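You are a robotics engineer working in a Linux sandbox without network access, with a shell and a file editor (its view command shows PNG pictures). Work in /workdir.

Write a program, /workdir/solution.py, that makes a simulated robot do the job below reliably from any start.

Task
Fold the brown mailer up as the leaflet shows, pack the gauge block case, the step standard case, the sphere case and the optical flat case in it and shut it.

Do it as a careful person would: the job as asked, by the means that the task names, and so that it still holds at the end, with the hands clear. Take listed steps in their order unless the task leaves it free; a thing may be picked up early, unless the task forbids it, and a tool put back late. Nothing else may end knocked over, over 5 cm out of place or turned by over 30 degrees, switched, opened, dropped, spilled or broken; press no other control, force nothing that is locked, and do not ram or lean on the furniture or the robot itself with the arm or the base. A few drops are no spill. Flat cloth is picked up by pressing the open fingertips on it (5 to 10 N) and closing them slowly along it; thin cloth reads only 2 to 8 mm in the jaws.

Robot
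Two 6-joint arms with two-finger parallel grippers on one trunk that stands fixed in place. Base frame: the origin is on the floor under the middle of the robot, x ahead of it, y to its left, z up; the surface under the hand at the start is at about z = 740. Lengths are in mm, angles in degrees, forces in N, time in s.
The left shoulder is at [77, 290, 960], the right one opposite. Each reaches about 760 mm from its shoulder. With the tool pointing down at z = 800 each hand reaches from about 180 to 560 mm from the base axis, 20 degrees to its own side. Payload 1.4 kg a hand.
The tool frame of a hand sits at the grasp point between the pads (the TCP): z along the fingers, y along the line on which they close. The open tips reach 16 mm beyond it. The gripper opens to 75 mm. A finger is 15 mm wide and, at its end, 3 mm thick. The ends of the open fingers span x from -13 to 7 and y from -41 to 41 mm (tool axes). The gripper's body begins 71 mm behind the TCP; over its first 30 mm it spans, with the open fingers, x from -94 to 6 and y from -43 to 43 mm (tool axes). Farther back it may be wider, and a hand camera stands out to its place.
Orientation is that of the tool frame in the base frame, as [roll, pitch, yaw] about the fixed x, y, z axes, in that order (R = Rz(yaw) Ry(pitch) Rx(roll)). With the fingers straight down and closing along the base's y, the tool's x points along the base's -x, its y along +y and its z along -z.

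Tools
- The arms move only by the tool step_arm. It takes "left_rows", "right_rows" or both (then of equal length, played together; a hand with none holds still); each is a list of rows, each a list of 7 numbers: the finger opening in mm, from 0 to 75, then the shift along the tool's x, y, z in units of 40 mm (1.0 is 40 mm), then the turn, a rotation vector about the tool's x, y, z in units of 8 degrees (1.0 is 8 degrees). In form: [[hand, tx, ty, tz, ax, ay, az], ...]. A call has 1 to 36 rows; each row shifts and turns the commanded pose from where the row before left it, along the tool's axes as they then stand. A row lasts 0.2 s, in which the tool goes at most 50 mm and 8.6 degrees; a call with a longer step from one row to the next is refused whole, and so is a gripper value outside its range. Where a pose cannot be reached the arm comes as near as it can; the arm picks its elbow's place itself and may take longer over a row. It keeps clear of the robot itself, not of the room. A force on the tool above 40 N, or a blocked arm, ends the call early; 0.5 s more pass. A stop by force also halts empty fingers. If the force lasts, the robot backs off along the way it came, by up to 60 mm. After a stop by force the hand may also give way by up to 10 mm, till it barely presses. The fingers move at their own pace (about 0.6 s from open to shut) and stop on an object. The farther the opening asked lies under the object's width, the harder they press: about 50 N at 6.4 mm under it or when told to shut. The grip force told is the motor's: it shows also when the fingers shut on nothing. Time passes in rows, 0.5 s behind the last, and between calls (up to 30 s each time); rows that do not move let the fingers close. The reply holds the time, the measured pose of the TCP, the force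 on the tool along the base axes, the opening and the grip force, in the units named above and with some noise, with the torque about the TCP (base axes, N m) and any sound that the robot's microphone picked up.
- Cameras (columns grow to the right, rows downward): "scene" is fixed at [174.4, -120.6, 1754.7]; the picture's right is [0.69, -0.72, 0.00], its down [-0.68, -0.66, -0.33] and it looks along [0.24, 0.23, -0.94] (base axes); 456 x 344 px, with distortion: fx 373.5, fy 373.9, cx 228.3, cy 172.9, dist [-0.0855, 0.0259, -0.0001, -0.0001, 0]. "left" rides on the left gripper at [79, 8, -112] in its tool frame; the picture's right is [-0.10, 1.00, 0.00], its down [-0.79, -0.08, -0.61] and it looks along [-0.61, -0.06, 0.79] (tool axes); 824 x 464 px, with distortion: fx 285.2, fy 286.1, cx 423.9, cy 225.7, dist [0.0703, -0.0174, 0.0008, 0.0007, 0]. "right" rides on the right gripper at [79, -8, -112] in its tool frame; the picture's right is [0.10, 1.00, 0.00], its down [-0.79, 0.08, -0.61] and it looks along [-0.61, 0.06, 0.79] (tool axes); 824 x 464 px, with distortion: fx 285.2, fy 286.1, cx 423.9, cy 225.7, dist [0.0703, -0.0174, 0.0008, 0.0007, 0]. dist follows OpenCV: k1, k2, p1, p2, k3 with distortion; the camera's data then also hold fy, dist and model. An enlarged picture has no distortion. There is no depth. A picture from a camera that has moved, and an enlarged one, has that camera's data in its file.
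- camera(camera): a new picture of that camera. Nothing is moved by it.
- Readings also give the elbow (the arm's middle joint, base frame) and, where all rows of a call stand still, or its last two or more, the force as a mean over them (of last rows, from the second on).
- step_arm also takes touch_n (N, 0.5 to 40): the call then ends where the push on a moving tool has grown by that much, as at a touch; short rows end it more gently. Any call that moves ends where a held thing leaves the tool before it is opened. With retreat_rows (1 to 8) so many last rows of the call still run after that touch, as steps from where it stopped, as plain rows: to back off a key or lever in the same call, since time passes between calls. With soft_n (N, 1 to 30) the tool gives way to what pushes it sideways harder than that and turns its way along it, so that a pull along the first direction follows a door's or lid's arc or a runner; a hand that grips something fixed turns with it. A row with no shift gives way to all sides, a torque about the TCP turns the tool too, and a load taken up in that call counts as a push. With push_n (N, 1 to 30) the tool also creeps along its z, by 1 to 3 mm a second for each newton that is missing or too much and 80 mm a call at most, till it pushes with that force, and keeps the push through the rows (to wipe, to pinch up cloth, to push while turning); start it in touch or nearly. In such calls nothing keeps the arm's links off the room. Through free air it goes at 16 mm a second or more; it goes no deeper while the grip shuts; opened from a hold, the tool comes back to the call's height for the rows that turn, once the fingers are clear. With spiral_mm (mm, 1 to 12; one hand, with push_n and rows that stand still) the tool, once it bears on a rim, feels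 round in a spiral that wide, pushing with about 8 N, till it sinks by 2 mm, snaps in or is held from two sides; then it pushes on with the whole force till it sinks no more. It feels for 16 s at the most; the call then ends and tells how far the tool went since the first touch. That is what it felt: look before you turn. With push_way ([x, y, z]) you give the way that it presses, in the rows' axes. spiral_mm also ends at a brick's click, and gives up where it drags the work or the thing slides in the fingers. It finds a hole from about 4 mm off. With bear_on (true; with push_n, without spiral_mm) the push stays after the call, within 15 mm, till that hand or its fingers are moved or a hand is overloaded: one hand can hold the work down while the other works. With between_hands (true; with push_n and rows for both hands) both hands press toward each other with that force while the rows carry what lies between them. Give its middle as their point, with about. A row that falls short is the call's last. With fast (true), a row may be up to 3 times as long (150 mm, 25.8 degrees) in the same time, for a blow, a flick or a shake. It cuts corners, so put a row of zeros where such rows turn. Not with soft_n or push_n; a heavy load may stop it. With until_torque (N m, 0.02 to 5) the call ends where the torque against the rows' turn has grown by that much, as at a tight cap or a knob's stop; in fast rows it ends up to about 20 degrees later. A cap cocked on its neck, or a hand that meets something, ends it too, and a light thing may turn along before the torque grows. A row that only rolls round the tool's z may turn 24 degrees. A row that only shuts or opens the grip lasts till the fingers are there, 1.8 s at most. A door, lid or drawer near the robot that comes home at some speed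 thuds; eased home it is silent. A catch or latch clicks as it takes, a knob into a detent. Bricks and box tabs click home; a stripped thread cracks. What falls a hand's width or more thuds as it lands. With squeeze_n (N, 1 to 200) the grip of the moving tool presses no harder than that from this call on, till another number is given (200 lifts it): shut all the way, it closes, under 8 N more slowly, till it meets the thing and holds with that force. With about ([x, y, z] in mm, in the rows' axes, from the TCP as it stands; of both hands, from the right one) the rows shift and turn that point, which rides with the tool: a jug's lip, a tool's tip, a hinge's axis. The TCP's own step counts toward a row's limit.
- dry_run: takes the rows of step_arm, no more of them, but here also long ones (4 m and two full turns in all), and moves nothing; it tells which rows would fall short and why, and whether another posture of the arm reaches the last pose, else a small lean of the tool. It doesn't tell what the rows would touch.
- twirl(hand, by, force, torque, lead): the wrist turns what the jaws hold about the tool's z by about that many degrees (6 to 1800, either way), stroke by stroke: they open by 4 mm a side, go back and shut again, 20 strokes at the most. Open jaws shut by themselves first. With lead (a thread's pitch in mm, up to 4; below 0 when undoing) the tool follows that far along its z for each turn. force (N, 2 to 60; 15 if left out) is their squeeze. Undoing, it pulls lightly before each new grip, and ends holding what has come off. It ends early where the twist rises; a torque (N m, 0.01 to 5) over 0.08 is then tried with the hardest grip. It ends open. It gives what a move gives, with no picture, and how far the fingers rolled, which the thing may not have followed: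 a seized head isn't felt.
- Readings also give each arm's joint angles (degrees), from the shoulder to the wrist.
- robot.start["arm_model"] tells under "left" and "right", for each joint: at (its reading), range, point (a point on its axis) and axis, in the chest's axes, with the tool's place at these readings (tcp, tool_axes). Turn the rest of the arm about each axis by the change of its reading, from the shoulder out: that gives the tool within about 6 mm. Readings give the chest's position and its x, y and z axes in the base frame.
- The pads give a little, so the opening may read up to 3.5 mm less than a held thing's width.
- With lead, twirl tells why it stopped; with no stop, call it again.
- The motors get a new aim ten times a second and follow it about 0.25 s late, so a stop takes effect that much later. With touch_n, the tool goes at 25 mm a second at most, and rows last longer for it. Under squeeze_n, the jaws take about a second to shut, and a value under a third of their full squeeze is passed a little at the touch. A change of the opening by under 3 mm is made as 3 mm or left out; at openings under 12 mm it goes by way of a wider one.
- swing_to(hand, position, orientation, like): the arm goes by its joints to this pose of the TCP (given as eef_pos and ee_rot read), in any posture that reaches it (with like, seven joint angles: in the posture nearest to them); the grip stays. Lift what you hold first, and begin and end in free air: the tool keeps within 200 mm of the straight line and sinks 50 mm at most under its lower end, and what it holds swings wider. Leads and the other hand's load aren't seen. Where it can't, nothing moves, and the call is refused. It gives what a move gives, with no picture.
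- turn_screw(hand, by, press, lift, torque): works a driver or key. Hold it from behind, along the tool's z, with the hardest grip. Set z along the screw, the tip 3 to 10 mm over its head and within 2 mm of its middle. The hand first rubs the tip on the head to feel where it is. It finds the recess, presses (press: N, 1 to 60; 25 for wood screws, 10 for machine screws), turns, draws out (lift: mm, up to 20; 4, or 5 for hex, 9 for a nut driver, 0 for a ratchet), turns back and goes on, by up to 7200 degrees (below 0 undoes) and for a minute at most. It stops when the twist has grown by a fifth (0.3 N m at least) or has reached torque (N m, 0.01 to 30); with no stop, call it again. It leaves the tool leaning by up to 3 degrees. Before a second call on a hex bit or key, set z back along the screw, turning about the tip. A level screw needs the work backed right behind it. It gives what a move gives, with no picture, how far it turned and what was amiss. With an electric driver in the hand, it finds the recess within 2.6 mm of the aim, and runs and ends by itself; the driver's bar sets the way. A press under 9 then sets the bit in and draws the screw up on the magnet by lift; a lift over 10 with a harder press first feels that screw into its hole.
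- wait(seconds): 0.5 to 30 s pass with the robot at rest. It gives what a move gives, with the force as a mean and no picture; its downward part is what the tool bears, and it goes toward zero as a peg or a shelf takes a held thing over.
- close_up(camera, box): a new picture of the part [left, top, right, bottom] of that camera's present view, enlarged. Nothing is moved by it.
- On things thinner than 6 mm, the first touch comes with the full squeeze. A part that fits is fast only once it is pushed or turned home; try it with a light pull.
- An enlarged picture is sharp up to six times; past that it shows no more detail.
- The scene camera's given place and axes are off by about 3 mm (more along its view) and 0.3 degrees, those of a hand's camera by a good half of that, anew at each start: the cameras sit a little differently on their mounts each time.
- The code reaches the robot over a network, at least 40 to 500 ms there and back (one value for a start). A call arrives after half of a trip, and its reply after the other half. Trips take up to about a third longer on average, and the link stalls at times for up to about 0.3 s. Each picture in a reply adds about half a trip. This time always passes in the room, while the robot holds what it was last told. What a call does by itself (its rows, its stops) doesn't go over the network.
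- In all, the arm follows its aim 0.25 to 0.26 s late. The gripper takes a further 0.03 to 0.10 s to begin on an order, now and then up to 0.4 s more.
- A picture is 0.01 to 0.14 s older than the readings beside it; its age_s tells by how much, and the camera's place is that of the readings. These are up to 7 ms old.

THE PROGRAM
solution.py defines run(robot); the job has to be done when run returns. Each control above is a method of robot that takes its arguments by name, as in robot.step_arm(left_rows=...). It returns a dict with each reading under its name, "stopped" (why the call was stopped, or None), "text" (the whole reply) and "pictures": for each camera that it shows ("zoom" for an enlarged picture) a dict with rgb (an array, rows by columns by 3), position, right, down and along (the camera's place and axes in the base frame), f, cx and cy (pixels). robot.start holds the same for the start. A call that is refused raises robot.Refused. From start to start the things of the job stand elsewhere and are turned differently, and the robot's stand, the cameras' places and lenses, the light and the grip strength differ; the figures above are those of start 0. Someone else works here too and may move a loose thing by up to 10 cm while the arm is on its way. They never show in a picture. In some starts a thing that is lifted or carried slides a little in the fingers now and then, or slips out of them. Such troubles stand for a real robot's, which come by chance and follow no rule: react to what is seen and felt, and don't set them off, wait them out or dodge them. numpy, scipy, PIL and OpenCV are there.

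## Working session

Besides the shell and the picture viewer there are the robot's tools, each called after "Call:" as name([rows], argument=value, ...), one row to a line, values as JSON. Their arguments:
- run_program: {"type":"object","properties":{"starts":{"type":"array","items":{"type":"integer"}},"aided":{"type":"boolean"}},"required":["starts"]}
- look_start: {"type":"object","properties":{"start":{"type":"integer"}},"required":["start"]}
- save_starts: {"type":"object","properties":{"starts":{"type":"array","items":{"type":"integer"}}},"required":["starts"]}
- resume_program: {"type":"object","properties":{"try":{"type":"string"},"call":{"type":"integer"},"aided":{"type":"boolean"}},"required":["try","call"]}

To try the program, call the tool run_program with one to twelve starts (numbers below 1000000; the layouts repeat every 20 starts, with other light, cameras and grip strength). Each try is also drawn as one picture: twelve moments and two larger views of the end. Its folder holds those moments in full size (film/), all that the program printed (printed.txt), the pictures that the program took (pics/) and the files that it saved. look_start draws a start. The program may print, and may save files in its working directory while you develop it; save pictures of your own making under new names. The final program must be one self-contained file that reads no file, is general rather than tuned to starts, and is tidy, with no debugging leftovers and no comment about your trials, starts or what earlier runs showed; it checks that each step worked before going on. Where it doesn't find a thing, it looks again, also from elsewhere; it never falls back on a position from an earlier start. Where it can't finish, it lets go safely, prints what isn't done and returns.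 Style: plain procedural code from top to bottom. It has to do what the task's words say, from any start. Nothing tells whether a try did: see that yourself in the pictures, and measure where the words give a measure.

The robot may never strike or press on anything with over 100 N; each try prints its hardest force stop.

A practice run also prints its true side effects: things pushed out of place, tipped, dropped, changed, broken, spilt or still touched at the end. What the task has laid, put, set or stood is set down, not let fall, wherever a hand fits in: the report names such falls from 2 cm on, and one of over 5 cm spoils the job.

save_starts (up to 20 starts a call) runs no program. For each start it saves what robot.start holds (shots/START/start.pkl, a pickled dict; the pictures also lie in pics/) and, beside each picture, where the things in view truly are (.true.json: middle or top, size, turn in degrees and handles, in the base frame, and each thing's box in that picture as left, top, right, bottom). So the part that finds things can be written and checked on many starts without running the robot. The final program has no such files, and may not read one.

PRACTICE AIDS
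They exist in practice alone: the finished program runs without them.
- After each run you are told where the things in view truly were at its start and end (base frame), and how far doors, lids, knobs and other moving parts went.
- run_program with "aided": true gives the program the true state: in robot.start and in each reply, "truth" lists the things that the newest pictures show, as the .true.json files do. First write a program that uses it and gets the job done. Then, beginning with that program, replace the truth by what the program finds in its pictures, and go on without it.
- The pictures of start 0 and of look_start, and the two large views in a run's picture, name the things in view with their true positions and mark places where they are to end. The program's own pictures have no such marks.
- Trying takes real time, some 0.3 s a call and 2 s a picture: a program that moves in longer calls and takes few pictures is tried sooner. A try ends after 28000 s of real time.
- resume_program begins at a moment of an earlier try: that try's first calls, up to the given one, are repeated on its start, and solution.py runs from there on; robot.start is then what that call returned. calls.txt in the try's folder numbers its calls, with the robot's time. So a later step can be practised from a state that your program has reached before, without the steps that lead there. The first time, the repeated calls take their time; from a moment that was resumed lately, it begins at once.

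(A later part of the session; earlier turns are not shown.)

```bash
cd /workdir; for s in 18; do echo "--- $s"; sed -n '/===== 6/,$p' runs/067_start$s/log.txt | cut -c1-190; done
```

```text
--- 18
===== 6 the right side wall call 387
#388 hold l(-14,32,14) e(0,-1,0) F(-1,0,-0) o0.0 
#389 hold l(-13,32,3) e(1,-1,-0) F(1,1,-3) o0.0 
#390 hold l(-15,32,3) e(-1,-1,-0) F(0,0,-15) o0.0 
#391 square_walls r(-40,-197,132) e(0,3,2) F(-1,-0,-1) o0.0 
#392 nudge_back r(122,-50,183) e(0,0,0) F(3,-0,1) o74.9 
#393 nudge_back r(-3,-52,185) e(12,-2,2) F(-2,-0,-1) o74.9 back=92 lid=5
#394 nudge_back r(29,-170,201) e(-1,-0,1) F(-0,0,-1) o74.9 back=81 lid=1
#395 square_walls r(-40,-201,130) e(0,-1,0) F(-1,1,0) o74.9 
#396 nudge_front r(-89,-56,38) e(1,-1,0) F(1,-1,-1) o0.0 
#397 nudge_front r(-59,-55,40) e(2,-0,2) F(3,1,-2) o0.0 front=92
#398 nudge_front r(-94,-57,111) e(1,-2,1) F(0,-0,1) o0.0 front=82
#399 lift l(-13,31,105) e(1,-2,2) F(0,-0,0) o0.0 
#400 survey l(-38,215,205) e(0,-0,1) F(1,0,1) o0.0 r(-26,-217,202) e(0,-1,-3) F(2,-0,0) o0.0 
#402 FIT (393.9,-7.6,-1.2) true(395,-15,-2) dis 0.000 front=81~0 back=83~0 Rfrear=70~4[90] Rbaear=92~2[89] Lfrear=84~4[89] Lbaear=92~1 0.6s
#403 hold l(-12,32,14) e(2,-1,0) F(1,0,-0) o0.0 
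#405 hold l(-16,33,3) e(-2,-0,0) F(-2,-1,-2) o0.0 
#406 hold l(-18,30,2) e(-4,-3,-1) F(-1,-4,-20) o0.0 
#407 pry r(-3,-182,53) e(2,-2,0) F(-1,-0,-0) o74.9 
#408 GLANCE (-0.7,0.2,-0.3) True
#409 pry r(-4,-178,19) e(1,-1,1) F(1,0,-1) o74.9 
#411 pry r(-8,-212,1) e(-0,2,1) F(-1,0,-10) o74.9 
#412 pry r(-23,-155,45) e(-15,-5,-13) F(1,1,-0) o74.9 Rinn=2 Rtop=4
#414 crease_side r(-12,-214,10) e(-0,1,-2) F(0,-1,-1) o74.9 
#415 crease_side r(-22,-158,71) e(-0,1,-1) F(0,2,2) o44.1 Rinn=11 Rout=36 Rtop=15
#416 crease_side r(-21,-130,38) e(1,-2,-3) F(-0,0,-1) o44.1 Rout=27 Rtop=13
#417 crease_side r(-21,-127,39) e(1,0,-1) F(1,3,0) o13.3 Rinn=6 Rout=41 Rtop=10
#418 crease_side r(-21,-126,40) e(1,1,-1) F(0,2,-2) o2.4 Rinn=-1 Rout=47
#419 crease_side r(-22,-95,55) e(0,2,-1) F(-1,3,1) o2.4 Rout=83 Rtop=5
#421 crease_side r(-20,-144,22) e(2,-2,1) F(1,0,-3) o2.4 Rinn=5 Rout=19 Rtop=75
#422 crease_side r(-20,-146,7) e(2,-0,3) F(1,2,-7) o2.1 Rout=4 Rtop=100
#424 crease_side r(-18,-134,115) e(-0,1,0) F(-0,-1,1) o25.2 Rtop=58
#425 roll_side r(-20,-89,78) e(-2,1,-0) F(0,1,-0) o55.3 Rinn=7 Rout=57 Rtop=78
#426 roll_side r(-20,-111,43) e(-2,5,3) F(-0,1,-1) o50.0 Rout=65 Rtop=82
#427 roll_side r(-20,-97,47) e(-2,3,1) F(2,3,-2) o42.3 Rout=83 Rtop=69
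#428 roll_side r(-20,-90,47) e(-2,-0,1) F(2,3,-2) o35.3 Rbaear=96 Rfrear=97 Rout=91 Rtop=66
#429 roll_side r(-18,-90,40) e(-0,0,3) F(-0,2,-4) o31.5 Rbaear=99 Rfrear=99 Rinn=21 Rtop=80
STOPPED 430 stopped in row 5 (right hand): the held thing left the tool; the commanded pose is now the measured one
#430 roll_side r(-10,-79,38) e(0,0,0) F(0,0,-0) o26.9 M(397,-17,2,-2) Rbaear=95 Rfrear=95 Rinn=62
#431 roll_side l(-19,29,2) e(-5,-4,-1) F(-2,-3,-18) o0.0 Rbaear=93 Rfrear=93 Rinn=60 Rout=90 Rtop=82
#432 roll_side r(-15,-90,30) e(3,-1,2) F(-2,2,-3) o26.9 Rtop=84
#433 roll_side r(-18,-90,14) e(0,-0,-2) F(0,4,-3) o24.1 back=83 Rinn=77 Rtop=86
#434 lock_side r(-17,-86,14) e(1,-1,-1) F(-0,-0,-1) o8.4 Rbaear=90 Rfrear=90 Rinn=112 Rtop=69
#435 lock_side r(-17,-87,14) e(1,-2,-1) F(-0,1,6) o8.4 
#436 lock_side r(-17,-86,14) e(1,-1,-1) F(1,-1,0) o8.4 
#437 lock_side r(-17,-86,14) e(1,-1,-1) F(0,0,-1) o9.1 
HEARD 438 click, click
#438 lock_side r(-18,-86,12) e(0,-1,-3) F(-2,-1,-14) o9.4 back=87 front=87 Rinn=100 Rtop=80
#439 lock_side r(-17,-86,11) e(1,-2,-4) F(-1,-0,1) o9.1 
#440 lock_side grip r 30.1 
#441 lift r(-19,-88,113) e(-1,-3,-2) F(-0,-1,1) o30.1 
#442 lift l(-21,35,98) e(-8,2,-5) F(1,-2,1) o0.0 
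#443 survey l(-42,215,203) e(-1,-0,-2) F(1,-0,0) o0.0 r(-29,-217,202) e(-1,-1,-3) F(3,-0,1) o0.0 
#447 FIT (396.4,-7.8,-0.8) true(396,-16,-2) dis 0.000 back=89~0 Rout=90~0[90] front=88~0 Rfrear=80~1[90] Rbaear=91~4 Lfrear=84~4[89] Lbaear=94~2 Rtop=86~4[80] Rinn=95~4[99] 0.7s
===== 7 the left side wall call 447
#448 hold r(-13,-33,15) e(-0,-0,0) F(0,-0,-0) o0.0 
#449 hold r(-14,-34,4) e(-0,-1,1) F(0,1,-3) o0.0 
#450 hold r(-16,-31,4) e(-2,2,1) F(1,5,-22) o0.0 
#451 pry l(-10,180,51) e(-0,1,1) F(0,0,-1) o74.9 
#452 GLANCE (-1.6,-1.6,-0.1) True
#453 pry l(-10,178,16) e(-0,1,1) F(1,-1,-0) o74.9 
#457 pry l(-9,213,0) e(-1,-1,0) F(-1,-0,-4) o74.9 
#458 pry l(-11,172,56) e(-3,22,-2) F(1,-6,-5) o74.9 Linn=31 Ltop=34
#460 crease_side l(-13,215,12) e(-1,0,0) F(-0,-0,-1) o74.9 Linn=13 Ltop=15
#461 crease_side l(-22,159,72) e(0,0,0) F(-0,-0,2) o44.1 Linn=21 Ltop=25
#462 crease_side l(-20,135,37) e(2,8,-3) F(0,-1,-1) o44.1 Lout=14 Ltop=23
#463 crease_side l(-20,134,38) e(2,6,-2) F(0,-4,0) o14.0 Linn=15 Lout=33 Ltop=20
#464 crease_side l(-20,133,39) e(2,6,-2) F(1,-4,-0) o2.8 Linn=5 Lout=39 Ltop=13
#465 crease_side l(-20,100,59) e(2,2,3) F(4,-2,-0) o2.4 Linn=2 Lout=78 Ltop=9
#467 crease_side l(-19,143,23) e(3,-0,1) F(2,-1,-2) o2.4 Linn=9 Lout=21 Ltop=68
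#468 crease_side l(-19,145,10) e(3,-1,6) F(1,-2,-6) o2.4 Lout=8 Ltop=93
#470 crease_side l(-19,135,117) e(-1,-0,2) F(-2,1,1) o25.2 Linn=13 Ltop=55
#471 roll_side l(-19,88,79) e(-1,-2,1) F(1,-1,-0) o55.3 Linn=15 Lout=54 Ltop=73
#472 roll_side l(-18,112,43) e(-0,-4,3) F(-1,-1,-1) o50.4 Linn=17 Lout=61 Ltop=77
#473 roll_side l(-19,98,47) e(-1,-2,1) F(2,-1,-1) o42.3 Linn=15 Lout=80 Ltop=66
#474 roll_side l(-19,89,49) e(-1,-1,3) F(-0,-3,-2) o35.3 Lfrear=90 Linn=13 Lout=90 Ltop=58
#475 roll_side l(-18,89,41) e(0,-1,4) F(2,-3,-3) o30.4 Linn=16 Ltop=81
#476 roll_side l(-17,89,33) e(1,-1,5) F(0,-3,-6) o26.9 Linn=36 Ltop=100
STOPPED 477 stopped in row 3 (left hand): the held thing left the tool; the commanded pose is now the measured one
#477 roll_side l(-10,78,30) e(0,0,0) F(-0,-1,-0) o24.1 M(399,-15,2,-2) Linn=54
#478 roll_side r(-14,-29,3) e(-1,2,-0) F(-1,3,-20) o0.0 
#479 roll_side l(-15,89,20) e(3,-0,4) F(0,-4,-5) o24.5 Linn=59
#480 lock_side l(-15,85,20) e(3,0,5) F(-1,-0,-2) o8.4 Linn=106 Ltop=74
#481 lock_side l(-14,86,20) e(4,1,5) F(-0,-1,5) o8.4 
#482 lock_side l(-15,85,20) e(3,0,5) F(-0,-1,-4) o8.4 
#483 lock_side l(-15,85,20) e(3,0,5) F(-1,-1,-3) o9.1 
HEARD 484 click, click
#484 lock_side l(-18,84,13) e(0,-0,-2) F(-2,-0,-13) o9.4 front=89 Linn=99 Ltop=82
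#485 lock_side l(-16,85,14) e(2,1,-1) F(-0,-0,2) o9.1 
#486 lock_side grip l 30.1 
#487 lift l(-20,88,114) e(-2,3,-1) F(1,-1,1) o30.1 back=89
#488 lift r(-17,-33,98) e(-4,-2,-5) F(-0,-1,1) o0.0 
#489 survey l(-39,216,203) e(-2,1,-1) F(2,-1,1) o0.0 r(-32,-217,206) e(-0,-0,1) F(1,0,0) o0.0 
#493 FIT (398.3,-7.1,-1.4) true(398,-15,-2) dis 0.001 back=90~0 Lout=92~0[90] Rout=90~0[90] front=89~0 Rfrear=83~1[90] Rbaear=91~4 Lfrear=81~4[90] Lbaear=94~4 Rtop=87~4[81] Rinn=95~4[99] Lto
===== 8 packing the step standard case call 493
#494 pick_case l(125,220,95) e(-1,-1,-2) F(-1,-0,-0) o74.9 
#495 CASE step s pick_case [534.5 215.  740. ] 0 tilt 0 q 0.76 ([538.0, 205.0, 749.0], 180.0, 0)
#496 pick_case l(126,225,32) e(0,0,-0) F(-0,-0,-0) o67.9 
#497 pick_case l(125,225,6) e(-0,0,-1) F(1,-0,-1) o67.9 
#498 pick_case grip l 49.3 st(538,207,9,-180)
#499 put_case l(125,227,83) e(-1,2,-3) F(-0,-0,1) o49.3 st(538,208,86,-180 t1)
#500 put_case l(18,30,86) e(-1,1,-1) F(1,-0,-0) o49.3 M(381,-92,1,-12) Lwin=2 st(426,16,89,179 t1)
#501 CASE step s put_case [423.8  22.4 821.2] -1 tilt 0 q 0.03 ([426.0, 16.0, 829.0], 179.0, 1)
#502 put_case l(18,32,77) e(-0,3,-1) F(-0,-0,2) o49.3 st(425,16,79,179 t1)
#505 put_case l(50,2,63) e(31,-27,46) F(2,-2,-11) o49.3 M(401,-110,1,-15) Linn=96 Ltop=83 lid=-1 st(457,-14,70,179 t10)
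#509 put_case l(57,-2,64) e(35,-31,53) F(5,-3,-20) o49.3 M(406,-114,1,-16) Lwin=-3 st(463,-18,70,179 t13)
#510 put_case l(57,-1,64) e(35,-30,53) F(4,-4,-18) o49.3 
#511 put_case grip l 58.1 M(406,-96,2,-13) front=88 Linn=95 Lwin=-1 st(444,6,18,72 t90)
#512 put_case l(8,39,21) e(-14,10,-20) F(-0,-0,0) o58.1 M(399,-83,1,-10) Ltop=85 st(445,10,18,79 t90)
#513 put_case l(11,36,121) e(-11,7,-19) F(-0,-0,-0) o58.1 
#514 CASE step s pack_case [455.8  15.5 743. ] 78 tilt 0 q 0.06 ([445.0, 10.0, 758.0], 79.0, 90)
#515 survey l(-46,213,193) e(-11,-1,-12) F(2,-0,1) o0.0 r(-30,-219,204) e(-1,-1,-0) F(-0,1,0) o0.0 
#517 FIT (399.8,-74.7,-10.0) true(399,-83,-10) dis 0.001 back=89~0 Lout=92~0 Rout=90~0[90] front=88~0[89] Rfrear=84~1[90] Rbaear=91~4[90] Lfrear=76~2 Lbaear=94~4 Rtop=88~4[81] Rinn=95~4[99] 
===== 9 packing the sphere case call 517
#518 pick_case r(168,-189,96) e(-2,-0,0) F(0,0,-0) o74.9 
#519 CASE sphere pick_case [ 525.5 -292.   740. ] -1 tilt 0 q 0.76 ([529.0, -300.0, 752.0], 90.0, 0)
#520 pick_case r(156,-192,33) e(0,1,2) F(1,-0,-0) o53.9 
#523 pick_case r(157,-191,6) e(1,2,-0) F(-1,-0,1) o53.9 
#524 pick_case grip r 35.3 
#525 put_case r(156,-193,84) e(0,0,-2) F(-1,-1,2) o35.3 sp(530,-300,91,90)
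#526 put_case r(20,-34,88) e(1,-0,0) F(-0,-0,-1) o35.3 M(370,18,1,-34) lid=2 sp(425,-122,94,80 t1) st(459,78,18,56 t90)
#527 CASE sphere put_case [ 470.  -122.5  819.9] -10 tilt 0 q 0.03 ([425.0, -122.0, 834.0], 80.0, 1)
#528 put_case r(21,-33,78) e(2,1,1) F(-1,1,-1) o35.3 M(370,20,1,-35) sp(425,-120,85,80 t1)
#532 put_case r(28,-27,32) e(8,6,14) F(0,1,-5) o35.3 M(369,24,2,-35) Rwin=-2 sp(432,-115,40,80 t3) st(461,81,18,55 t90)
#536 put_case r(34,-22,33) e(11,11,22) F(2,3,-20) o35.3 M(370,27,2,-34) Rinn=98 sp(437,-112,38,80 t4) st(462,84,18,56 t90)
#537 put_case r(35,-23,33) e(12,10,22) F(1,4,-19) o35.3 
#538 put_case grip r 44.4 sp(437,-113,12,80)
#539 put_case r(14,-45,28) e(-9,-12,-13) F(0,-0,1) o44.4 M(364,28,1,-34) Rwin=-0
#540 put_case r(13,-44,126) e(-10,-11,-15) F(1,1,1) o44.4 
#541 CASE sphere pack_case [ 434.4 -105.7  743. ] -6 tilt 0 q 0.79 ([437.0, -113.0, 752.0], 80.0, 0)
#542 survey l(-77,207,195) e(-10,0,-10) F(1,-1,0) o0.0 r(-3,-219,196) e(-11,-2,-9) F(2,1,1) o0.0 front=89
#544 FIT (363.6,36.6,-33.5) true(364,28,-34) dis 0.038 back=92~0[90] Lout=92~0[90] Rout=88~0 front=90~0[89] Rfrear=81~1 Rbaear=91~4 Lfrear=75~2[90] Lbaear=94~4 Rtop=85~4 Rinn=95~4 Ltop=86~4[
===== 10 packing the gauge block case call 544
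#545 pick_case l(-5,299,82) e(-10,-8,-16) F(0,0,-0) o74.9 
#546 CASE gauge  pick_case [530.8 291.8 740. ] 0 tilt 0 q 0.81 ([534.0, 283.0, 750.0], -1.0, 0)
#547 pick_case l(-12,295,19) e(-13,-11,-14) F(-2,-1,-1) o74.9 
#550 pick_case l(-1,307,8) e(-1,0,0) F(0,-0,-1) o74.9 
#551 pick_case grip l 57.7 ga(534,285,10,-1)
#552 put_case l(-3,304,83) e(-4,-2,-5) F(1,0,2) o57.7 ga(531,286,86,-1 t1)
#553 put_case l(-19,31,85) e(-4,2,-4) F(-0,-1,1) o57.7 M(363,20,1,-38) ga(366,67,89,-34 t1)
#554 CASE gauge  put_case [365.8  70.6 815.9] -33 tilt 1 q 0.81 ([366.0, 67.0, 829.0], -34.0, 1)
#555 put_case l(-24,30,79) e(-4,1,-3) F(-1,0,1) o57.7 ga(362,69,83,-34 t1)
#557 put_case l(-16,29,24) e(3,-0,2) F(-1,1,1) o57.7 ga(367,64,29,-34 t1)
NOTE 561 the left forearm leant on something, up to 6 N : 
#561 put_case l(-6,26,20) e(14,-3,8) F(1,-0,-0) o57.7 ga(375,57,26,-34 t3)
NOTE 562 the left forearm leant on something, up to 6 N : 
#562 put_case l(-6,26,20) e(13,-3,8) F(0,0,0) o57.7 
NOTE 563 the left forearm leant on something, up to 5 N : 
#563 put_case grip l 66.5 ga(375,57,13,-34) lid=0
NOTE 564 the left forearm leant on something, up to 4 N : 
#564 put_case l(-25,27,39) e(-6,-2,-3) F(0,0,0) o66.5 M(363,22,1,-39)
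#565 put_case l(-23,27,140) e(-3,-2,-2) F(-0,-0,-0) o66.5 
#566 CASE gauge  pack_case [373.5  64.2 743. ] -32 tilt 0 q 0.80 ([374.0, 57.0, 753.0], -34.0, 0)
#567 survey l(-147,159,204) e(-3,-3,-1) F(0,-0,1) o0.0 r(86,-204,197) e(-7,-9,-8) F(0,0,0) o0.0 
#569 FIT (363.1,27.6,-38.3) true(363,22,-39) dis 0.015 back=92~0 Lout=94~0 Rout=90~0[90] front=90~0 Rfrear=83~1[90] Rbaear=91~4 Lfrear=74~2[90] Lbaear=93~4 Rtop=85~4[81] Rinn=95~4[98] Ltop=8
===== 11 packing the optical flat case call 569
#570 pick_case r(296,-87,80) e(-10,-9,-18) F(-0,0,-1) o74.9 
#571 CASE optica pick_case [ 553.6 -224.8  740. ] 0 tilt 0 q 0.88 ([552.0, -233.0, 749.0], 0.0, 0)
#572 pick_case r(297,-91,16) e(-11,-12,-17) F(1,1,-0) o59.8 
#576 pick_case r(308,-79,10) e(-0,-1,2) F(-0,0,-0) o59.8 
#578 pick_case grip r 41.3 
#579 put_case r(307,-79,85) e(-1,-1,-3) F(-2,-3,2) o41.3 op(550,-232,85,1 t1)
#580 put_case r(-12,-37,91) e(1,-1,-0) F(0,2,0) o41.3 M(308,94,2,-50) ga(325,129,13,-45) lid=3 op(327,2,92,-38)
#581 CASE optica put_case [369.3 -25.6 798.6] -38 tilt 0 q 0.00 ([327.0, 2.0, 832.0], -38.0, 0)
#582 put_case r(-13,-35,87) e(1,0,6) F(0,1,-6) o41.3 op(328,3,89,-38)
#586 put_case r(-20,-27,74) e(-6,9,53) F(-1,7,-29) o41.3 back=91 lid=6 op(330,16,83,-38 t4) tuck=-5
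STOPPED 590 stopped in row 7 (right hand): the arm was blocked (hand on something outside); the commanded pose is now the measured one
#590 put_case r(-20,-26,86) e(0,0,0) F(1,1,-5) o41.3 M(305,96,1,-48) ga(322,131,13,-44) lid=4 op(328,15,88,-37 t4) tuck=-4
STOPPED 591 stopped in row 3 (right hand): the force on the tool passed its limit at 43 N (the readings are from after the stop); the commanded pose is now the measured one
#591 put_case r(-23,-24,86) e(0,0,0) F(-0,-0,-4) o41.3 M(304,100,1,-46) ga(319,135,13,-41) op(328,19,88,-37 t5)
#592 put_case grip r 50.0 op(325,-67,9,-171 t180)
#593 put_case r(-24,-21,74) e(-11,14,33) F(3,8,-27) o50.0 lid=6
#594 put_case r(-9,-40,112) e(4,-4,-30) F(-0,2,1) o50.0 lid=1 tuck=-0
#595 CASE optica pack_case [382.8 -19.7 743. ] -37 tilt 0 q 0.00 ([325.0, -67.0, 749.0], 189.0, 180)
#596 survey l(-162,149,206) e(-5,-2,1) F(1,0,1) o0.0 r(111,-190,181) e(1,-3,-24) F(-0,0,0) o0.0 
#600 FIT (304.2,108.8,-45.7) true(304,101,-46) dis 0.087 back=93~0[91] Lout=93~0[90] Rout=88~0 front=91~0[90] Rfrear=83~1 Rbaear=91~4 Lfrear=87~0[90] Lbaear=93~1 Rtop=83~4 Rinn=95~4 Ltop=87~
#600 FIT (304.2,108.8,-45.7) true(304,101,-46) dis 0.087 back=93~0[91] Lout=93~0[90] Rout=88~0 front=91~0[90] Rfrear=83~1 Rbaear=91~4 Lfrear=87~0[90] Lbaear=93~1 Rtop=83~4 Rinn=95~4 Ltop=86~
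#601 survey l(-126,175,204) e(-1,-0,-1) F(0,0,0) o0.0 r(141,-162,204) e(0,0,-1) F(1,0,0) o0.0 
#603 FIT (302.2,107.6,-45.9) true(304,101,-46) dis 0.108 back=93~0[91] Lout=93~1[90] Rout=91~0 front=90~1[90] Rfrear=83~1 Rbaear=91~4 Lfrear=74~4[90] Lbaear=92~4 Rtop=83~4 Rinn=95~4 Ltop=87~
#603 FIT (302.2,107.6,-46.0) true(304,101,-46) dis 0.108 back=93~0[91] Lout=94~1[90] Rout=91~0 front=93~2[90] Rfrear=84~1 Rbaear=91~30 Lfrear=74~30[90] Lbaear=78~1 Rtop=74~12 Rinn=95~30 Ltop
#604 survey l(-96,200,205) e(-3,0,-0) F(1,1,1) o0.0 r(171,-137,203) e(-1,1,-2) F(1,0,-0) o0.0 
#606 FIT (300.6,107.7,-45.5) true(304,101,-46) dis 0.182 back=92~0[91] Lout=91~0[90] Rout=91~0 front=90~4[90] Rfrear=83~4 Rbaear=91~4 Lfrear=74~4[90] Lbaear=93~4 Rtop=85~4 Rinn=95~4 Ltop=87~
#606 FIT (300.6,107.8,-45.5) true(304,101,-46) dis 0.182 back=92~0[91] Lout=91~0[90] Rout=91~0 front=90~30[90] Rfrear=83~30 Rbaear=91~30 Lfrear=74~30[90] Lbaear=93~30 Rtop=78~19 Rinn=95~30 L
```

```bash
cd /workdir; f(){ sed -n "/===== $2/,\$p" runs/067_start$1/log.txt | grep -vE " (hold|lift|survey|square_walls|GLANCE|nudge_back|nudge_front) " | sed -E 's/ F\([^)]*\)//; s/[LR](fr|ba)ear=[0-9~]+(\[[0-9]+\])? ?//g; s/crease_side/cr/; s/roll_side/ro/; s/lock_side/lo/' | cut -c1-150 | head -$3; }; echo "-- 0"; f 0 7 34; echo "-- 9"; f 9 6 42;  echo "-- 14"; f 14 6 34
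```

```text
-- 0
===== 7 the left side wall call 462
#467 pry l(-10,180,51) e(-1,1,0) o74.6 
#469 pry l(-10,177,15) e(-0,-0,-1) o74.6 
#471 pry l(-9,212,1) e(-1,-2,1) o74.6 
#472 pry l(-11,175,56) e(-3,25,-2) o75.0 Linn=30 Ltop=35
#474 cr l(-12,213,12) e(0,-2,0) o74.6 Linn=13 Ltop=21
#475 cr l(-22,159,72) e(0,-0,0) o43.8 Linn=21 Ltop=34
#476 cr l(-17,137,38) e(5,10,-2) o43.8 Linn=25 Lout=4 Ltop=44
#477 cr l(-17,154,29) e(5,27,-12) o2.4 Linn=11 Lout=8
#478 cr l(-18,129,59) e(4,31,4) o2.4 Linn=13 Lout=39
#480 cr l(-17,146,22) e(5,3,1) o2.4 Linn=37 Lout=-0 Ltop=62
#481 cr l(-17,144,19) e(5,-1,15) o2.2 Linn=73 Ltop=38
#483 cr l(-20,135,115) e(-2,0,-0) o25.1 M(401,-7,1,0) Linn=42
#484 ro l(-18,90,77) e(-0,0,-1) o55.2 Linn=63 Lout=16 Ltop=51
#485 ro l(-18,116,40) e(-0,0,-0) o50.4 Linn=73 Lout=20 Ltop=66
#486 ro l(-20,97,46) e(-2,-3,0) o42.2 Linn=75
#487 ro l(-19,86,47) e(-1,-4,1) o35.4 Lout=22
#488 ro l(-19,87,37) e(-1,-3,-0) o31.2 Linn=86 Lout=14
#489 ro l(-21,85,26) e(-3,-5,-2) o28.4 Linn=97 Lout=11
#490 ro l(-27,82,8) e(-9,-8,-8) o25.3 Lout=6
#491 lo l(-25,85,8) e(-7,0,-7) o2.2 Ltop=37
#492 lo l(-24,86,9) e(-6,1,-6) o2.2 
#493 lo l(-24,86,9) e(-6,1,-6) o2.2 
#494 lo l(-24,86,8) e(-6,2,-7) o2.6 
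#495 lo l(-24,86,9) e(-6,1,-6) o2.6 
#496 lo l(-23,87,8) e(-5,2,-7) o2.6 
#497 lo l(-23,87,8) e(-5,2,-7) o2.2 
#498 lo l(-23,87,8) e(-5,2,-7) o2.2 M(403,-6,2,-1)
#499 lo l(-22,87,8) e(-4,2,-7) o2.2 
#500 lo l(-22,87,8) e(-4,2,-7) o2.6 
#501 lo l(-23,88,9) e(-5,3,-6) o2.6 
#502 lo l(-23,87,8) e(-5,2,-7) o2.6 
#503 lo l(-23,87,8) e(-5,2,-7) o2.2 
#504 lo l(-22,87,9) e(-4,3,-6) o2.2 
-- 9
===== 6 the right side wall call 408
NOTE 417 right hand out of reach, approached as far as the arm can : row 8 (row 8: the arm would meet the robot's body; short by 3.0 mm and 0.0 degree
NOTE 418 right hand out of reach, approached as far as the arm can : row 1 (row 1: the arm would meet the robot's body; short by 10.0 mm and 0.0 degre
NOTE 419 right hand out of reach, approached as far as the arm can : row 1 (row 1: the arm would meet the robot's body; short by 30.0 mm and 0.0 degre
#424 FIT (390.8,-5.1,-0.4) true(391,-10,0) dis 0.000 front=75~0 back=82~0 0.6s
NOTE 429 right hand out of reach, approached as far as the arm can : row 8 (row 8: the arm would meet the robot's body; short by 5.0 mm and 0.0 degree
NOTE 430 right hand out of reach, approached as far as the arm can : row 1 (row 1: the arm would meet the robot's body; short by 9.0 mm and 0.0 degree
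NOTE 431 right hand out of reach, approached as far as the arm can : row 1 (row 1: the arm would meet the robot's body; short by 28.0 mm and 0.0 degre
#436 FIT (391.0,-5.2,-0.5) true(391,-11,0) dis 0.000 front=75~0 back=82~0 0.6s
NOTE 441 right hand out of reach, approached as far as the arm can : row 8 (row 8: the arm would meet the robot's body; short by 4.0 mm and 0.0 degree
NOTE 442 right hand out of reach, approached as far as the arm can : row 1 (row 1: the arm would meet the robot's body; short by 9.0 mm and 0.0 degree
NOTE 443 right hand out of reach, approached as far as the arm can : row 1 (row 1: the arm would meet the robot's body; short by 29.0 mm and 0.0 degre
#448 FIT (391.4,-5.0,-0.4) true(391,-11,0) dis 0.001 front=75~0 back=82~0 0.6s
#452 pry r(-6,-179,53) e(-0,1,-0) o74.9 
#454 pry r(-5,-177,17) e(-0,0,-0) o74.9 
#455 pry r(-9,-214,-1) e(-1,0,-1) o74.9 
#456 pry r(-23,-154,46) e(-15,-4,-12) o74.9 Rtop=3
#458 cr r(-13,-216,11) e(-1,-1,-1) o74.9 
#459 cr r(-20,-155,77) e(2,4,4) o44.1 
#460 cr r(-23,-128,40) e(-1,-1,-0) o44.1 
#461 cr r(-20,-122,44) e(2,5,4) o12.2 
#462 cr r(-21,-122,44) e(1,5,4) o0.0 
#463 cr r(-18,-136,115) e(-0,-1,-0) o25.1 
#468 FIT (390.9,-6.7,-0.5) true(391,-11,0) dis 0.000 Rout=1~1 Rtop=-4~9[3] Rinn=8~9[0] front=75~0 back=81~0 1.1s
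NOTE 473 right hand out of reach, approached as far as the arm can : row 8 (row 8: the arm would meet the robot's body; short by 5.0 mm and 0.0 degree
NOTE 474 right hand out of reach, approached as far as the arm can : row 1 (row 1: the arm would meet the robot's body; short by 10.0 mm and 0.0 degre
NOTE 475 right hand out of reach, approached as far as the arm can : row 1 (row 1: the arm would meet the robot's body; short by 29.0 mm and 0.0 degre
#480 FIT (391.7,-6.2,-0.5) true(391,-11,0) dis 0.000 front=75~0 back=82~0 Rout=0~1 Rtop=-3~3[3] Rinn=8~3[0] 0.6s
NOTE 486 right hand out of reach, approached as far as the arm can : row 8 (row 8: the arm would meet the robot's body; short by 3.0 mm and 0.0 degree
NOTE 487 right hand out of reach, approached as far as the arm can : row 1 (row 1: the arm would meet the robot's body; short by 10.0 mm and 0.0 degre
NOTE 488 right hand out of reach, approached as far as the arm can : row 1 (row 1: the arm would meet the robot's body; short by 29.0 mm and 0.0 degre
#493 FIT (391.8,-6.1,-0.5) true(392,-12,0) dis 0.000 front=75~0 back=81~0 Rout=1~1 Rtop=-3~3[3] Rinn=7~3[0] 0.6s
NOTE 498 right hand out of reach, approached as far as the arm can : row 8 (row 8: the arm would meet the robot's body; short by 3.0 mm and 0.0 degree
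NOTE 499 right hand out of reach, approached as far as the arm can : row 1 (row 1: the arm would meet the robot's body; short by 10.0 mm and 0.0 degre
NOTE 500 right hand out of reach, approached as far as the arm can : row 1 (row 1: the arm would meet the robot's body; short by 30.0 mm and 0.0 degre
#505 FIT (392.0,-6.7,-0.5) true(392,-12,0) dis 0.000 front=75~0 back=81~0 Rout=0~1 Rtop=-2~3[3] Rinn=6~3[0] 0.6s
#509 pry r(-6,-181,53) e(-1,-1,-0) o74.5 
#511 pry r(-5,-176,18) e(0,1,0) o74.5 
#515 pry r(-9,-213,-1) e(-1,1,-1) o74.5 
#516 pry r(-8,-159,55) e(-0,-9,-3) o74.9 Rinn=18 Rtop=63
#518 cr r(-12,-215,12) e(-0,0,-0) o74.5 Rinn=6 Rtop=34
#519 cr r(-21,-159,73) e(1,-0,1) o43.7 Rinn=12 Rout=14 Rtop=55
-- 14
===== 6 the right side wall call 403
#419 FIT (391.1,-8.3,-0.9) true(398,-16,-1) dis 0.000 front=81~0 back=82~0 0.7s
#423 pry r(-4,-177,52) e(1,2,-1) o74.6 
#425 pry r(-5,-175,19) e(-0,3,2) o74.6 
#429 pry r(-9,-213,1) e(-1,1,1) o74.4 
#430 pry r(-23,-156,46) e(-15,-6,-12) o74.6 Rtop=4
#432 cr r(-14,-215,13) e(-2,0,1) o74.6 M(399,-17,1,-1)
#433 cr r(-20,-155,77) e(2,3,5) o43.7 
#434 cr r(-24,-130,42) e(-2,-2,1) o43.7 
#435 cr r(-21,-123,46) e(1,4,6) o2.2 
#436 cr r(-19,-88,60) e(3,10,4) o0.0 
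#438 cr r(-30,-151,17) e(-8,-9,-4) o0.0 
#439 cr r(-29,-151,4) e(-7,-5,-0) o0.0 
#441 cr r(-18,-135,114) e(0,0,-1) o25.0 
#446 FIT (391.4,-9.8,-0.8) true(399,-17,-1) dis 0.000 Rout=-2~1 Rtop=-9~6[4] Rinn=22~7[1] front=81~0 back=81~0 1.0s
#454 drag l(-3,186,2) e(1,-3,-1) o70.3 r(-1,-172,3) e(-2,-5,0) F(-0,1,-9) o70.1 M(398,-12,2,0)
#458 FIT (390.7,-4.7,-0.3) true(398,-11,0) dis 0.000 Rout=-2~1[-0] Rtop=-7~3[4] Rinn=19~3[1] front=80~0 back=80~0 0.3s
#462 pry r(-12,-179,51) e(-2,-0,0) o74.9 
#464 pry r(-11,-176,18) e(-1,1,2) o74.9 
#467 pry r(-8,-214,0) e(0,0,0) o74.9 Rinn=2
#468 pry r(-10,-161,53) e(-2,-11,-5) o74.9 Rinn=18 Rtop=60
#470 cr r(-11,-215,12) e(1,-0,0) o74.9 Rinn=6 Rtop=32
#471 cr r(-20,-160,72) e(2,-1,0) o44.2 Rinn=12 Rout=15 Rtop=52
#472 cr r(-16,-136,40) e(6,-9,-1) o44.2 Rinn=14 Rout=-0 Rtop=68
#473 cr r(-15,-141,40) e(7,-14,-1) o17.8 Rinn=4 Rtop=86
STOPPED 474 stopped in row 2 (left hand): the force on the tool passed its limit at 40 N (the readings are from after the stop); the commanded pose is
#474 cr r(-8,-157,38) e(0,0,0) o2.9 back=78 M(405,-2,1,-2) Rinn=2 Rtop=58
#475 cr r(-16,-115,61) e(6,-17,6) o2.4 M(407,12,2,-4) Rinn=0 Rout=21 Rtop=71
#477 cr r(-14,-124,39) e(8,19,18) o2.4 M(405,12,2,-3) Rinn=11 Rout=-0 Rtop=82
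#478 cr r(-11,-116,37) e(11,29,33) o2.2 Rinn=13 Rtop=93
NOTE 480 the right forearm leant on something, up to 5 N : 
#480 cr r(-20,-129,118) e(-2,6,3) o25.2 M(404,11,1,-1) Rinn=2 Rtop=54
#481 ro r(-21,-83,82) e(-3,7,4) o55.2 Rinn=5 Rout=8 Rtop=82
#482 ro r(-20,-107,44) e(-2,9,4) o50.2 Rinn=7 Rout=13 Rtop=103
```

```bash
cd /workdir; f(){ sed -n "/===== $2/,\$p" runs/067_start$1/log.txt | grep -vE " (hold|lift|survey|square_walls|GLANCE|nudge_back|nudge_front) " | sed -E 's/ F\([^)]*\)//; s/[LR](fr|ba)ear=[0-9~]+(\[[0-9]+\])? ?//g; s/crease_side/cr/; s/roll_side/ro/; s/lock_side/lo/' | cut -c1-150 | head -$3; }; echo "-- 7"; f 7 6 30; echo "-- 1"; f 1 6 40;  echo "-- 5"; f 5 6 50
```

```text
-- 7
===== 6 the right side wall call 394
NOTE 403 right hand out of reach, approached as far as the arm can : row 9 (row 9: the arm would meet the robot's body; short by 24.0 mm and 0.0 degre
NOTE 405 right hand out of reach, approached as far as the arm can : row 1 (row 1: the arm would meet the robot's body; short by 4.0 mm and 0.0 degree
#410 FIT (391.0,-8.1,-0.3) true(387,-11,0) dis 0.000 front=80~0 back=82~0 0.5s
#414 pry r(-5,-179,53) e(-0,-0,-0) o74.9 
#416 pry r(-5,-176,18) e(-0,1,0) o74.9 
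#417 pry r(-9,-213,0) e(-1,1,0) o74.9 
#418 pry r(-23,-155,46) e(-15,-5,-12) o74.9 Rinn=2 Rtop=4
#420 cr r(-13,-215,12) e(-1,0,0) o74.9 
#421 cr r(-19,-156,76) e(3,2,4) o44.1 
#422 cr r(-23,-129,39) e(-1,-2,-1) o44.1 
#423 cr r(-21,-122,44) e(1,5,3) o0.0 
#424 cr r(-18,-136,115) e(0,-1,0) o24.8 
#429 FIT (390.8,-8.5,-0.3) true(387,-11,0) dis 0.000 Rout=-4~1 Rtop=27~6[4] Rinn=-15~6[2] front=80~0 back=82~0 1.5s
#433 pry r(-9,-179,50) e(0,0,-1) o74.5 
#435 pry r(-9,-176,16) e(0,1,0) o74.5 
#436 pry r(-9,-213,-0) e(-1,1,-0) o74.5 
#437 pry r(-10,-160,53) e(-2,-10,-5) o74.9 Rinn=18 Rtop=60
#439 cr r(-13,-215,11) e(-1,0,-1) o74.5 Rinn=5 Rtop=30
#440 cr r(-22,-159,71) e(0,0,-1) o43.8 Rinn=11 Rout=18 Rtop=49
#441 cr r(-18,-137,36) e(4,-9,-4) o43.8 Rout=5 Rtop=57
STOPPED 442 stopped in row 6 (left hand): the force on the tool passed its limit at 40 N (the readings are from after the stop); the commanded pose is
#442 cr r(-14,-151,31) e(0,0,0) o3.1 back=79 M(391,-4,3,-2 t1) Rout=8 Rtop=43
#443 cr r(-16,-102,63) e(6,-4,7) o2.4 M(392,16,2,-1) Rinn=4 Rout=44
#445 cr r(-16,-131,26) e(6,12,5) o2.4 M(387,6,2,0) Rinn=18 Rout=4 Rtop=73
#446 cr r(-16,-128,21) e(6,18,17) o2.1 Rinn=20 Rout=-0 Rtop=87
#448 cr r(-19,-131,118) e(-1,4,3) o24.8 Rinn=9 Rtop=50
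#449 ro r(-20,-85,82) e(-2,5,4) o54.9 Rinn=12 Rout=16 Rtop=73
#450 ro r(-18,-110,45) e(-0,6,5) o50.0 Rinn=14 Rout=26 Rtop=95
#451 ro r(-18,-93,50) e(-0,7,4) o42.3 M(387,8,1,0) Rout=30 Rtop=106
-- 1
===== 6 the right side wall call 428
#443 FIT (394.2,-5.7,-0.3) true(395,-5,0) dis 0.001 front=82~0 back=83~0 0.6s
#447 pry r(-6,-179,54) e(-1,-0,1) o74.5 
#449 pry r(-5,-176,19) e(0,2,1) o74.5 
#452 pry r(-10,-213,-1) e(-2,1,-1) o74.5 
#453 pry r(-11,-168,57) e(-3,-18,-1) o74.9 Rinn=37 Rtop=34
#455 cr r(-12,-214,11) e(0,1,-1) o74.5 Rinn=17 Rtop=14
#456 cr r(-22,-160,72) e(0,-1,-0) o43.6 Rinn=27 Rout=23 Rtop=25
#457 cr r(-18,-138,37) e(4,-11,-3) o43.7 Rout=11
#458 cr r(-17,-140,36) e(5,-13,-4) o5.4 Rinn=13 Rout=32 Rtop=17
#459 cr r(-17,-104,62) e(5,-6,6) o2.3 M(396,-6,1,0) Rinn=6 Rout=74 Rtop=10
#461 cr r(-17,-146,23) e(5,-3,2) o2.5 Rinn=36 Rout=17 Rtop=46
#462 cr r(-17,-147,6) e(5,-1,2) o2.2 Rinn=38 Rout=-0 Rtop=73
#464 cr r(-18,-135,115) e(0,0,0) o25.2 Rinn=19 Rtop=43
#465 ro r(-18,-90,79) e(-0,0,1) o55.3 Rinn=26 Rout=53 Rtop=63
#466 ro r(-18,-112,43) e(-0,4,3) o50.2 Rout=64 Rtop=65
#467 ro r(-18,-97,47) e(-0,3,1) o42.3 Rinn=24 Rout=81 Rtop=54
#468 ro r(-18,-89,48) e(-0,1,2) o35.5 Rinn=20 Rout=91 Rtop=48
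#469 ro r(-18,-89,39) e(-0,1,2) o30.4 Rinn=32 Rtop=73
#470 ro r(-16,-89,32) e(2,1,4) o26.6 Rinn=60 Rtop=79
#471 ro r(-16,-90,15) e(2,0,-1) o23.9 Rinn=84
#472 lo r(-15,-86,14) e(3,-2,-1) o8.5 Rinn=112 Rtop=68
#473 lo r(-16,-87,14) e(2,-2,-1) o8.5 
#474 lo r(-15,-86,14) e(3,-2,-1) o8.5 
#475 lo r(-16,-86,14) e(2,-1,-1) o9.0 
#476 lo r(-17,-85,14) e(1,-1,-1) o9.2 Rinn=108 Rtop=72
#477 lo r(-16,-86,14) e(2,-1,-1) o9.2 
#478 lo r(-16,-86,14) e(2,-1,-1) o8.5 
#479 lo r(-16,-86,14) e(2,-2,-1) o8.5 
#480 lo r(-16,-86,14) e(2,-1,-1) o8.5 
#481 lo r(-16,-86,14) e(2,-1,-1) o9.0 
#482 lo r(-18,-85,13) e(-0,-0,-2) o9.0 
#483 lo r(-16,-86,14) e(2,-1,-1) o9.0 Rtop=73
#484 lo r(-16,-86,14) e(2,-2,-1) o8.5 
#485 lo r(-16,-87,14) e(2,-2,-1) o8.5 
#486 lo r(-16,-86,13) e(2,-1,-2) o8.5 
#487 lo r(-16,-86,13) e(2,-1,-2) o9.0 
#488 lo r(-20,-86,12) e(-2,-1,-3) o9.0 Rinn=105 Rtop=75
#489 lo r(-16,-86,12) e(2,-2,-3) o9.0 
#490 lo grip r 30.1 
-- 5
===== 6 the right side wall call 443
NOTE 453 right hand out of reach, approached as far as the arm can : row 8 (row 8: the arm would meet the robot's body; short by 3.0 mm and 0.0 degree
NOTE 454 right hand out of reach, approached as far as the arm can : row 1 (row 1: the arm would meet the robot's body; short by 12.0 mm and 0.0 degre
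NOTE 455 right hand out of reach, approached as far as the arm can : row 1 (row 1: the arm would meet the robot's body; short by 34.0 mm and 0.0 degre
#460 FIT (391.3,-5.8,-0.6) true(385,-11,0) dis 0.000 front=74~0 back=82~0 0.6s
NOTE 465 right hand out of reach, approached as far as the arm can : row 8 (row 8: the arm would meet the robot's body; short by 6.0 mm and 0.0 degree
NOTE 466 right hand out of reach, approached as far as the arm can : row 1 (row 1: the arm would meet the robot's body; short by 10.0 mm and 0.0 degre
NOTE 467 right hand out of reach, approached as far as the arm can : row 1 (row 1: the arm would meet the robot's body; short by 32.0 mm and 0.0 degre
#472 FIT (391.0,-6.4,-0.7) true(385,-11,0) dis 0.000 front=74~0 back=82~0 0.7s
NOTE 478 right hand out of reach, approached as far as the arm can : row 8 (row 8: the arm would meet the robot's body; short by 6.0 mm and 0.0 degree
NOTE 479 right hand out of reach, approached as far as the arm can : row 1 (row 1: the arm would meet the robot's body; short by 11.0 mm and 0.0 degre
NOTE 480 right hand out of reach, approached as far as the arm can : row 1 (row 1: the arm would meet the robot's body; short by 17.0 mm and 0.0 degre
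#485 FIT (391.6,-6.7,-0.6) true(385,-12,0) dis 0.000 front=74~0 back=82~0 0.6s
#490 pry r(-5,-179,53) e(0,0,0) o74.9 
#492 pry r(-6,-177,17) e(-0,1,-0) o74.9 
#493 pry r(-8,-214,-0) e(0,0,-0) o74.9 
#494 pry r(-11,-173,56) e(-3,-23,-2) o74.9 Rinn=29 Rtop=37
#496 cr r(-12,-216,11) e(-0,-1,-1) o74.9 Rinn=12 Rtop=16
#497 cr r(-22,-159,71) e(0,-0,-1) o44.1 Rinn=19 Rout=26 Rtop=27
#498 cr r(-20,-136,36) e(2,-9,-5) o44.1 Rout=14 Rtop=26
#499 cr r(-20,-133,36) e(2,-6,-4) o2.7 Rinn=3 Rout=38 Rtop=16
#500 cr r(-21,-101,57) e(1,-3,1) o2.7 Rinn=2 Rout=76 Rtop=12
#502 cr r(-19,-142,23) e(3,1,2) o2.7 Rinn=5 Rout=22 Rtop=72
#503 cr r(-19,-145,9) e(3,0,5) o2.3 Rinn=7 Rout=7 Rtop=96
#505 cr r(-17,-136,114) e(1,-1,-1) o25.4 Rinn=11 Rtop=56
#506 ro r(-20,-89,77) e(-2,1,-1) o55.4 Rinn=14 Rout=50 Rtop=78
#507 ro r(-20,-113,41) e(-2,3,1) o50.3 Rout=60 Rtop=81
#508 ro r(-19,-99,46) e(-1,1,-0) o42.1 Rout=79 Rtop=68
#509 ro r(-19,-89,47) e(-1,1,1) o35.5 Rinn=11 Rout=91 Rtop=58
#510 ro r(-19,-88,43) e(-1,2,6) o32.0 Rinn=22 Rout=93 Rtop=65
#511 ro r(-17,-85,44) e(1,5,16) o29.2 Rinn=36 Rout=96 Rtop=63
STOPPED 512 stopped in row 5 (right hand): the held thing left the tool; the commanded pose is now the measured one
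#512 ro r(-13,-72,58) e(0,0,0) o25.0 back=79 M(387,-12,1,0) Rinn=42 Rtop=58
#513 ro l(-12,35,2) e(2,2,-1) o0.0 
STOPPED 514 stopped in row 6 (right hand): the force on the tool passed its limit at 41 N (the readings are from after the stop); the commanded pose i
#514 ro r(-11,-73,61) e(0,0,0) o24.2 Rinn=37 Rout=94 Rtop=62
#515 lo r(21,-52,59) e(39,33,44) o0.0 back=76 M(416,14,1,5) Rinn=26 Rout=96 Rtop=65
#516 lo r(21,-52,59) e(39,33,44) o0.0 
#517 lo r(21,-52,59) e(39,33,44) o0.0 
#518 lo r(21,-51,59) e(39,33,44) o0.0 
STOPPED 519 stopped in row 9 (right hand): the force on the tool passed its limit at 44 N (the readings are from after the stop); the commanded pose i
#519 lo r(29,-47,67) e(0,0,0) o3.5 M(418,19,1,6) Rout=85
#520 lo r(25,-51,58) e(43,34,43) o0.0 Rinn=41
#521 lo r(25,-51,58) e(43,34,43) o0.0 
#522 lo r(25,-50,58) e(43,35,43) o0.0 Rinn=45
#523 lo r(25,-50,57) e(43,35,42) o0.0 Rinn=51
#524 lo r(25,-50,57) e(43,35,42) o0.0 
NOTE 525 right hand out of reach, approached as far as the arm can : row 8 (row 8: the arm would meet the robot's body; short by 10.0 mm and 2.0 degre
#525 lo r(-23,-83,1) e(0,0,0) o0.0 M(390,-42,1,-3) front=76 Rinn=101 Rout=89 Rtop=51
#526 lo r(-39,-98,1) e(-21,-13,-14) o0.0 M(378,-62,1,-5) Rinn=96 Rtop=53
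```

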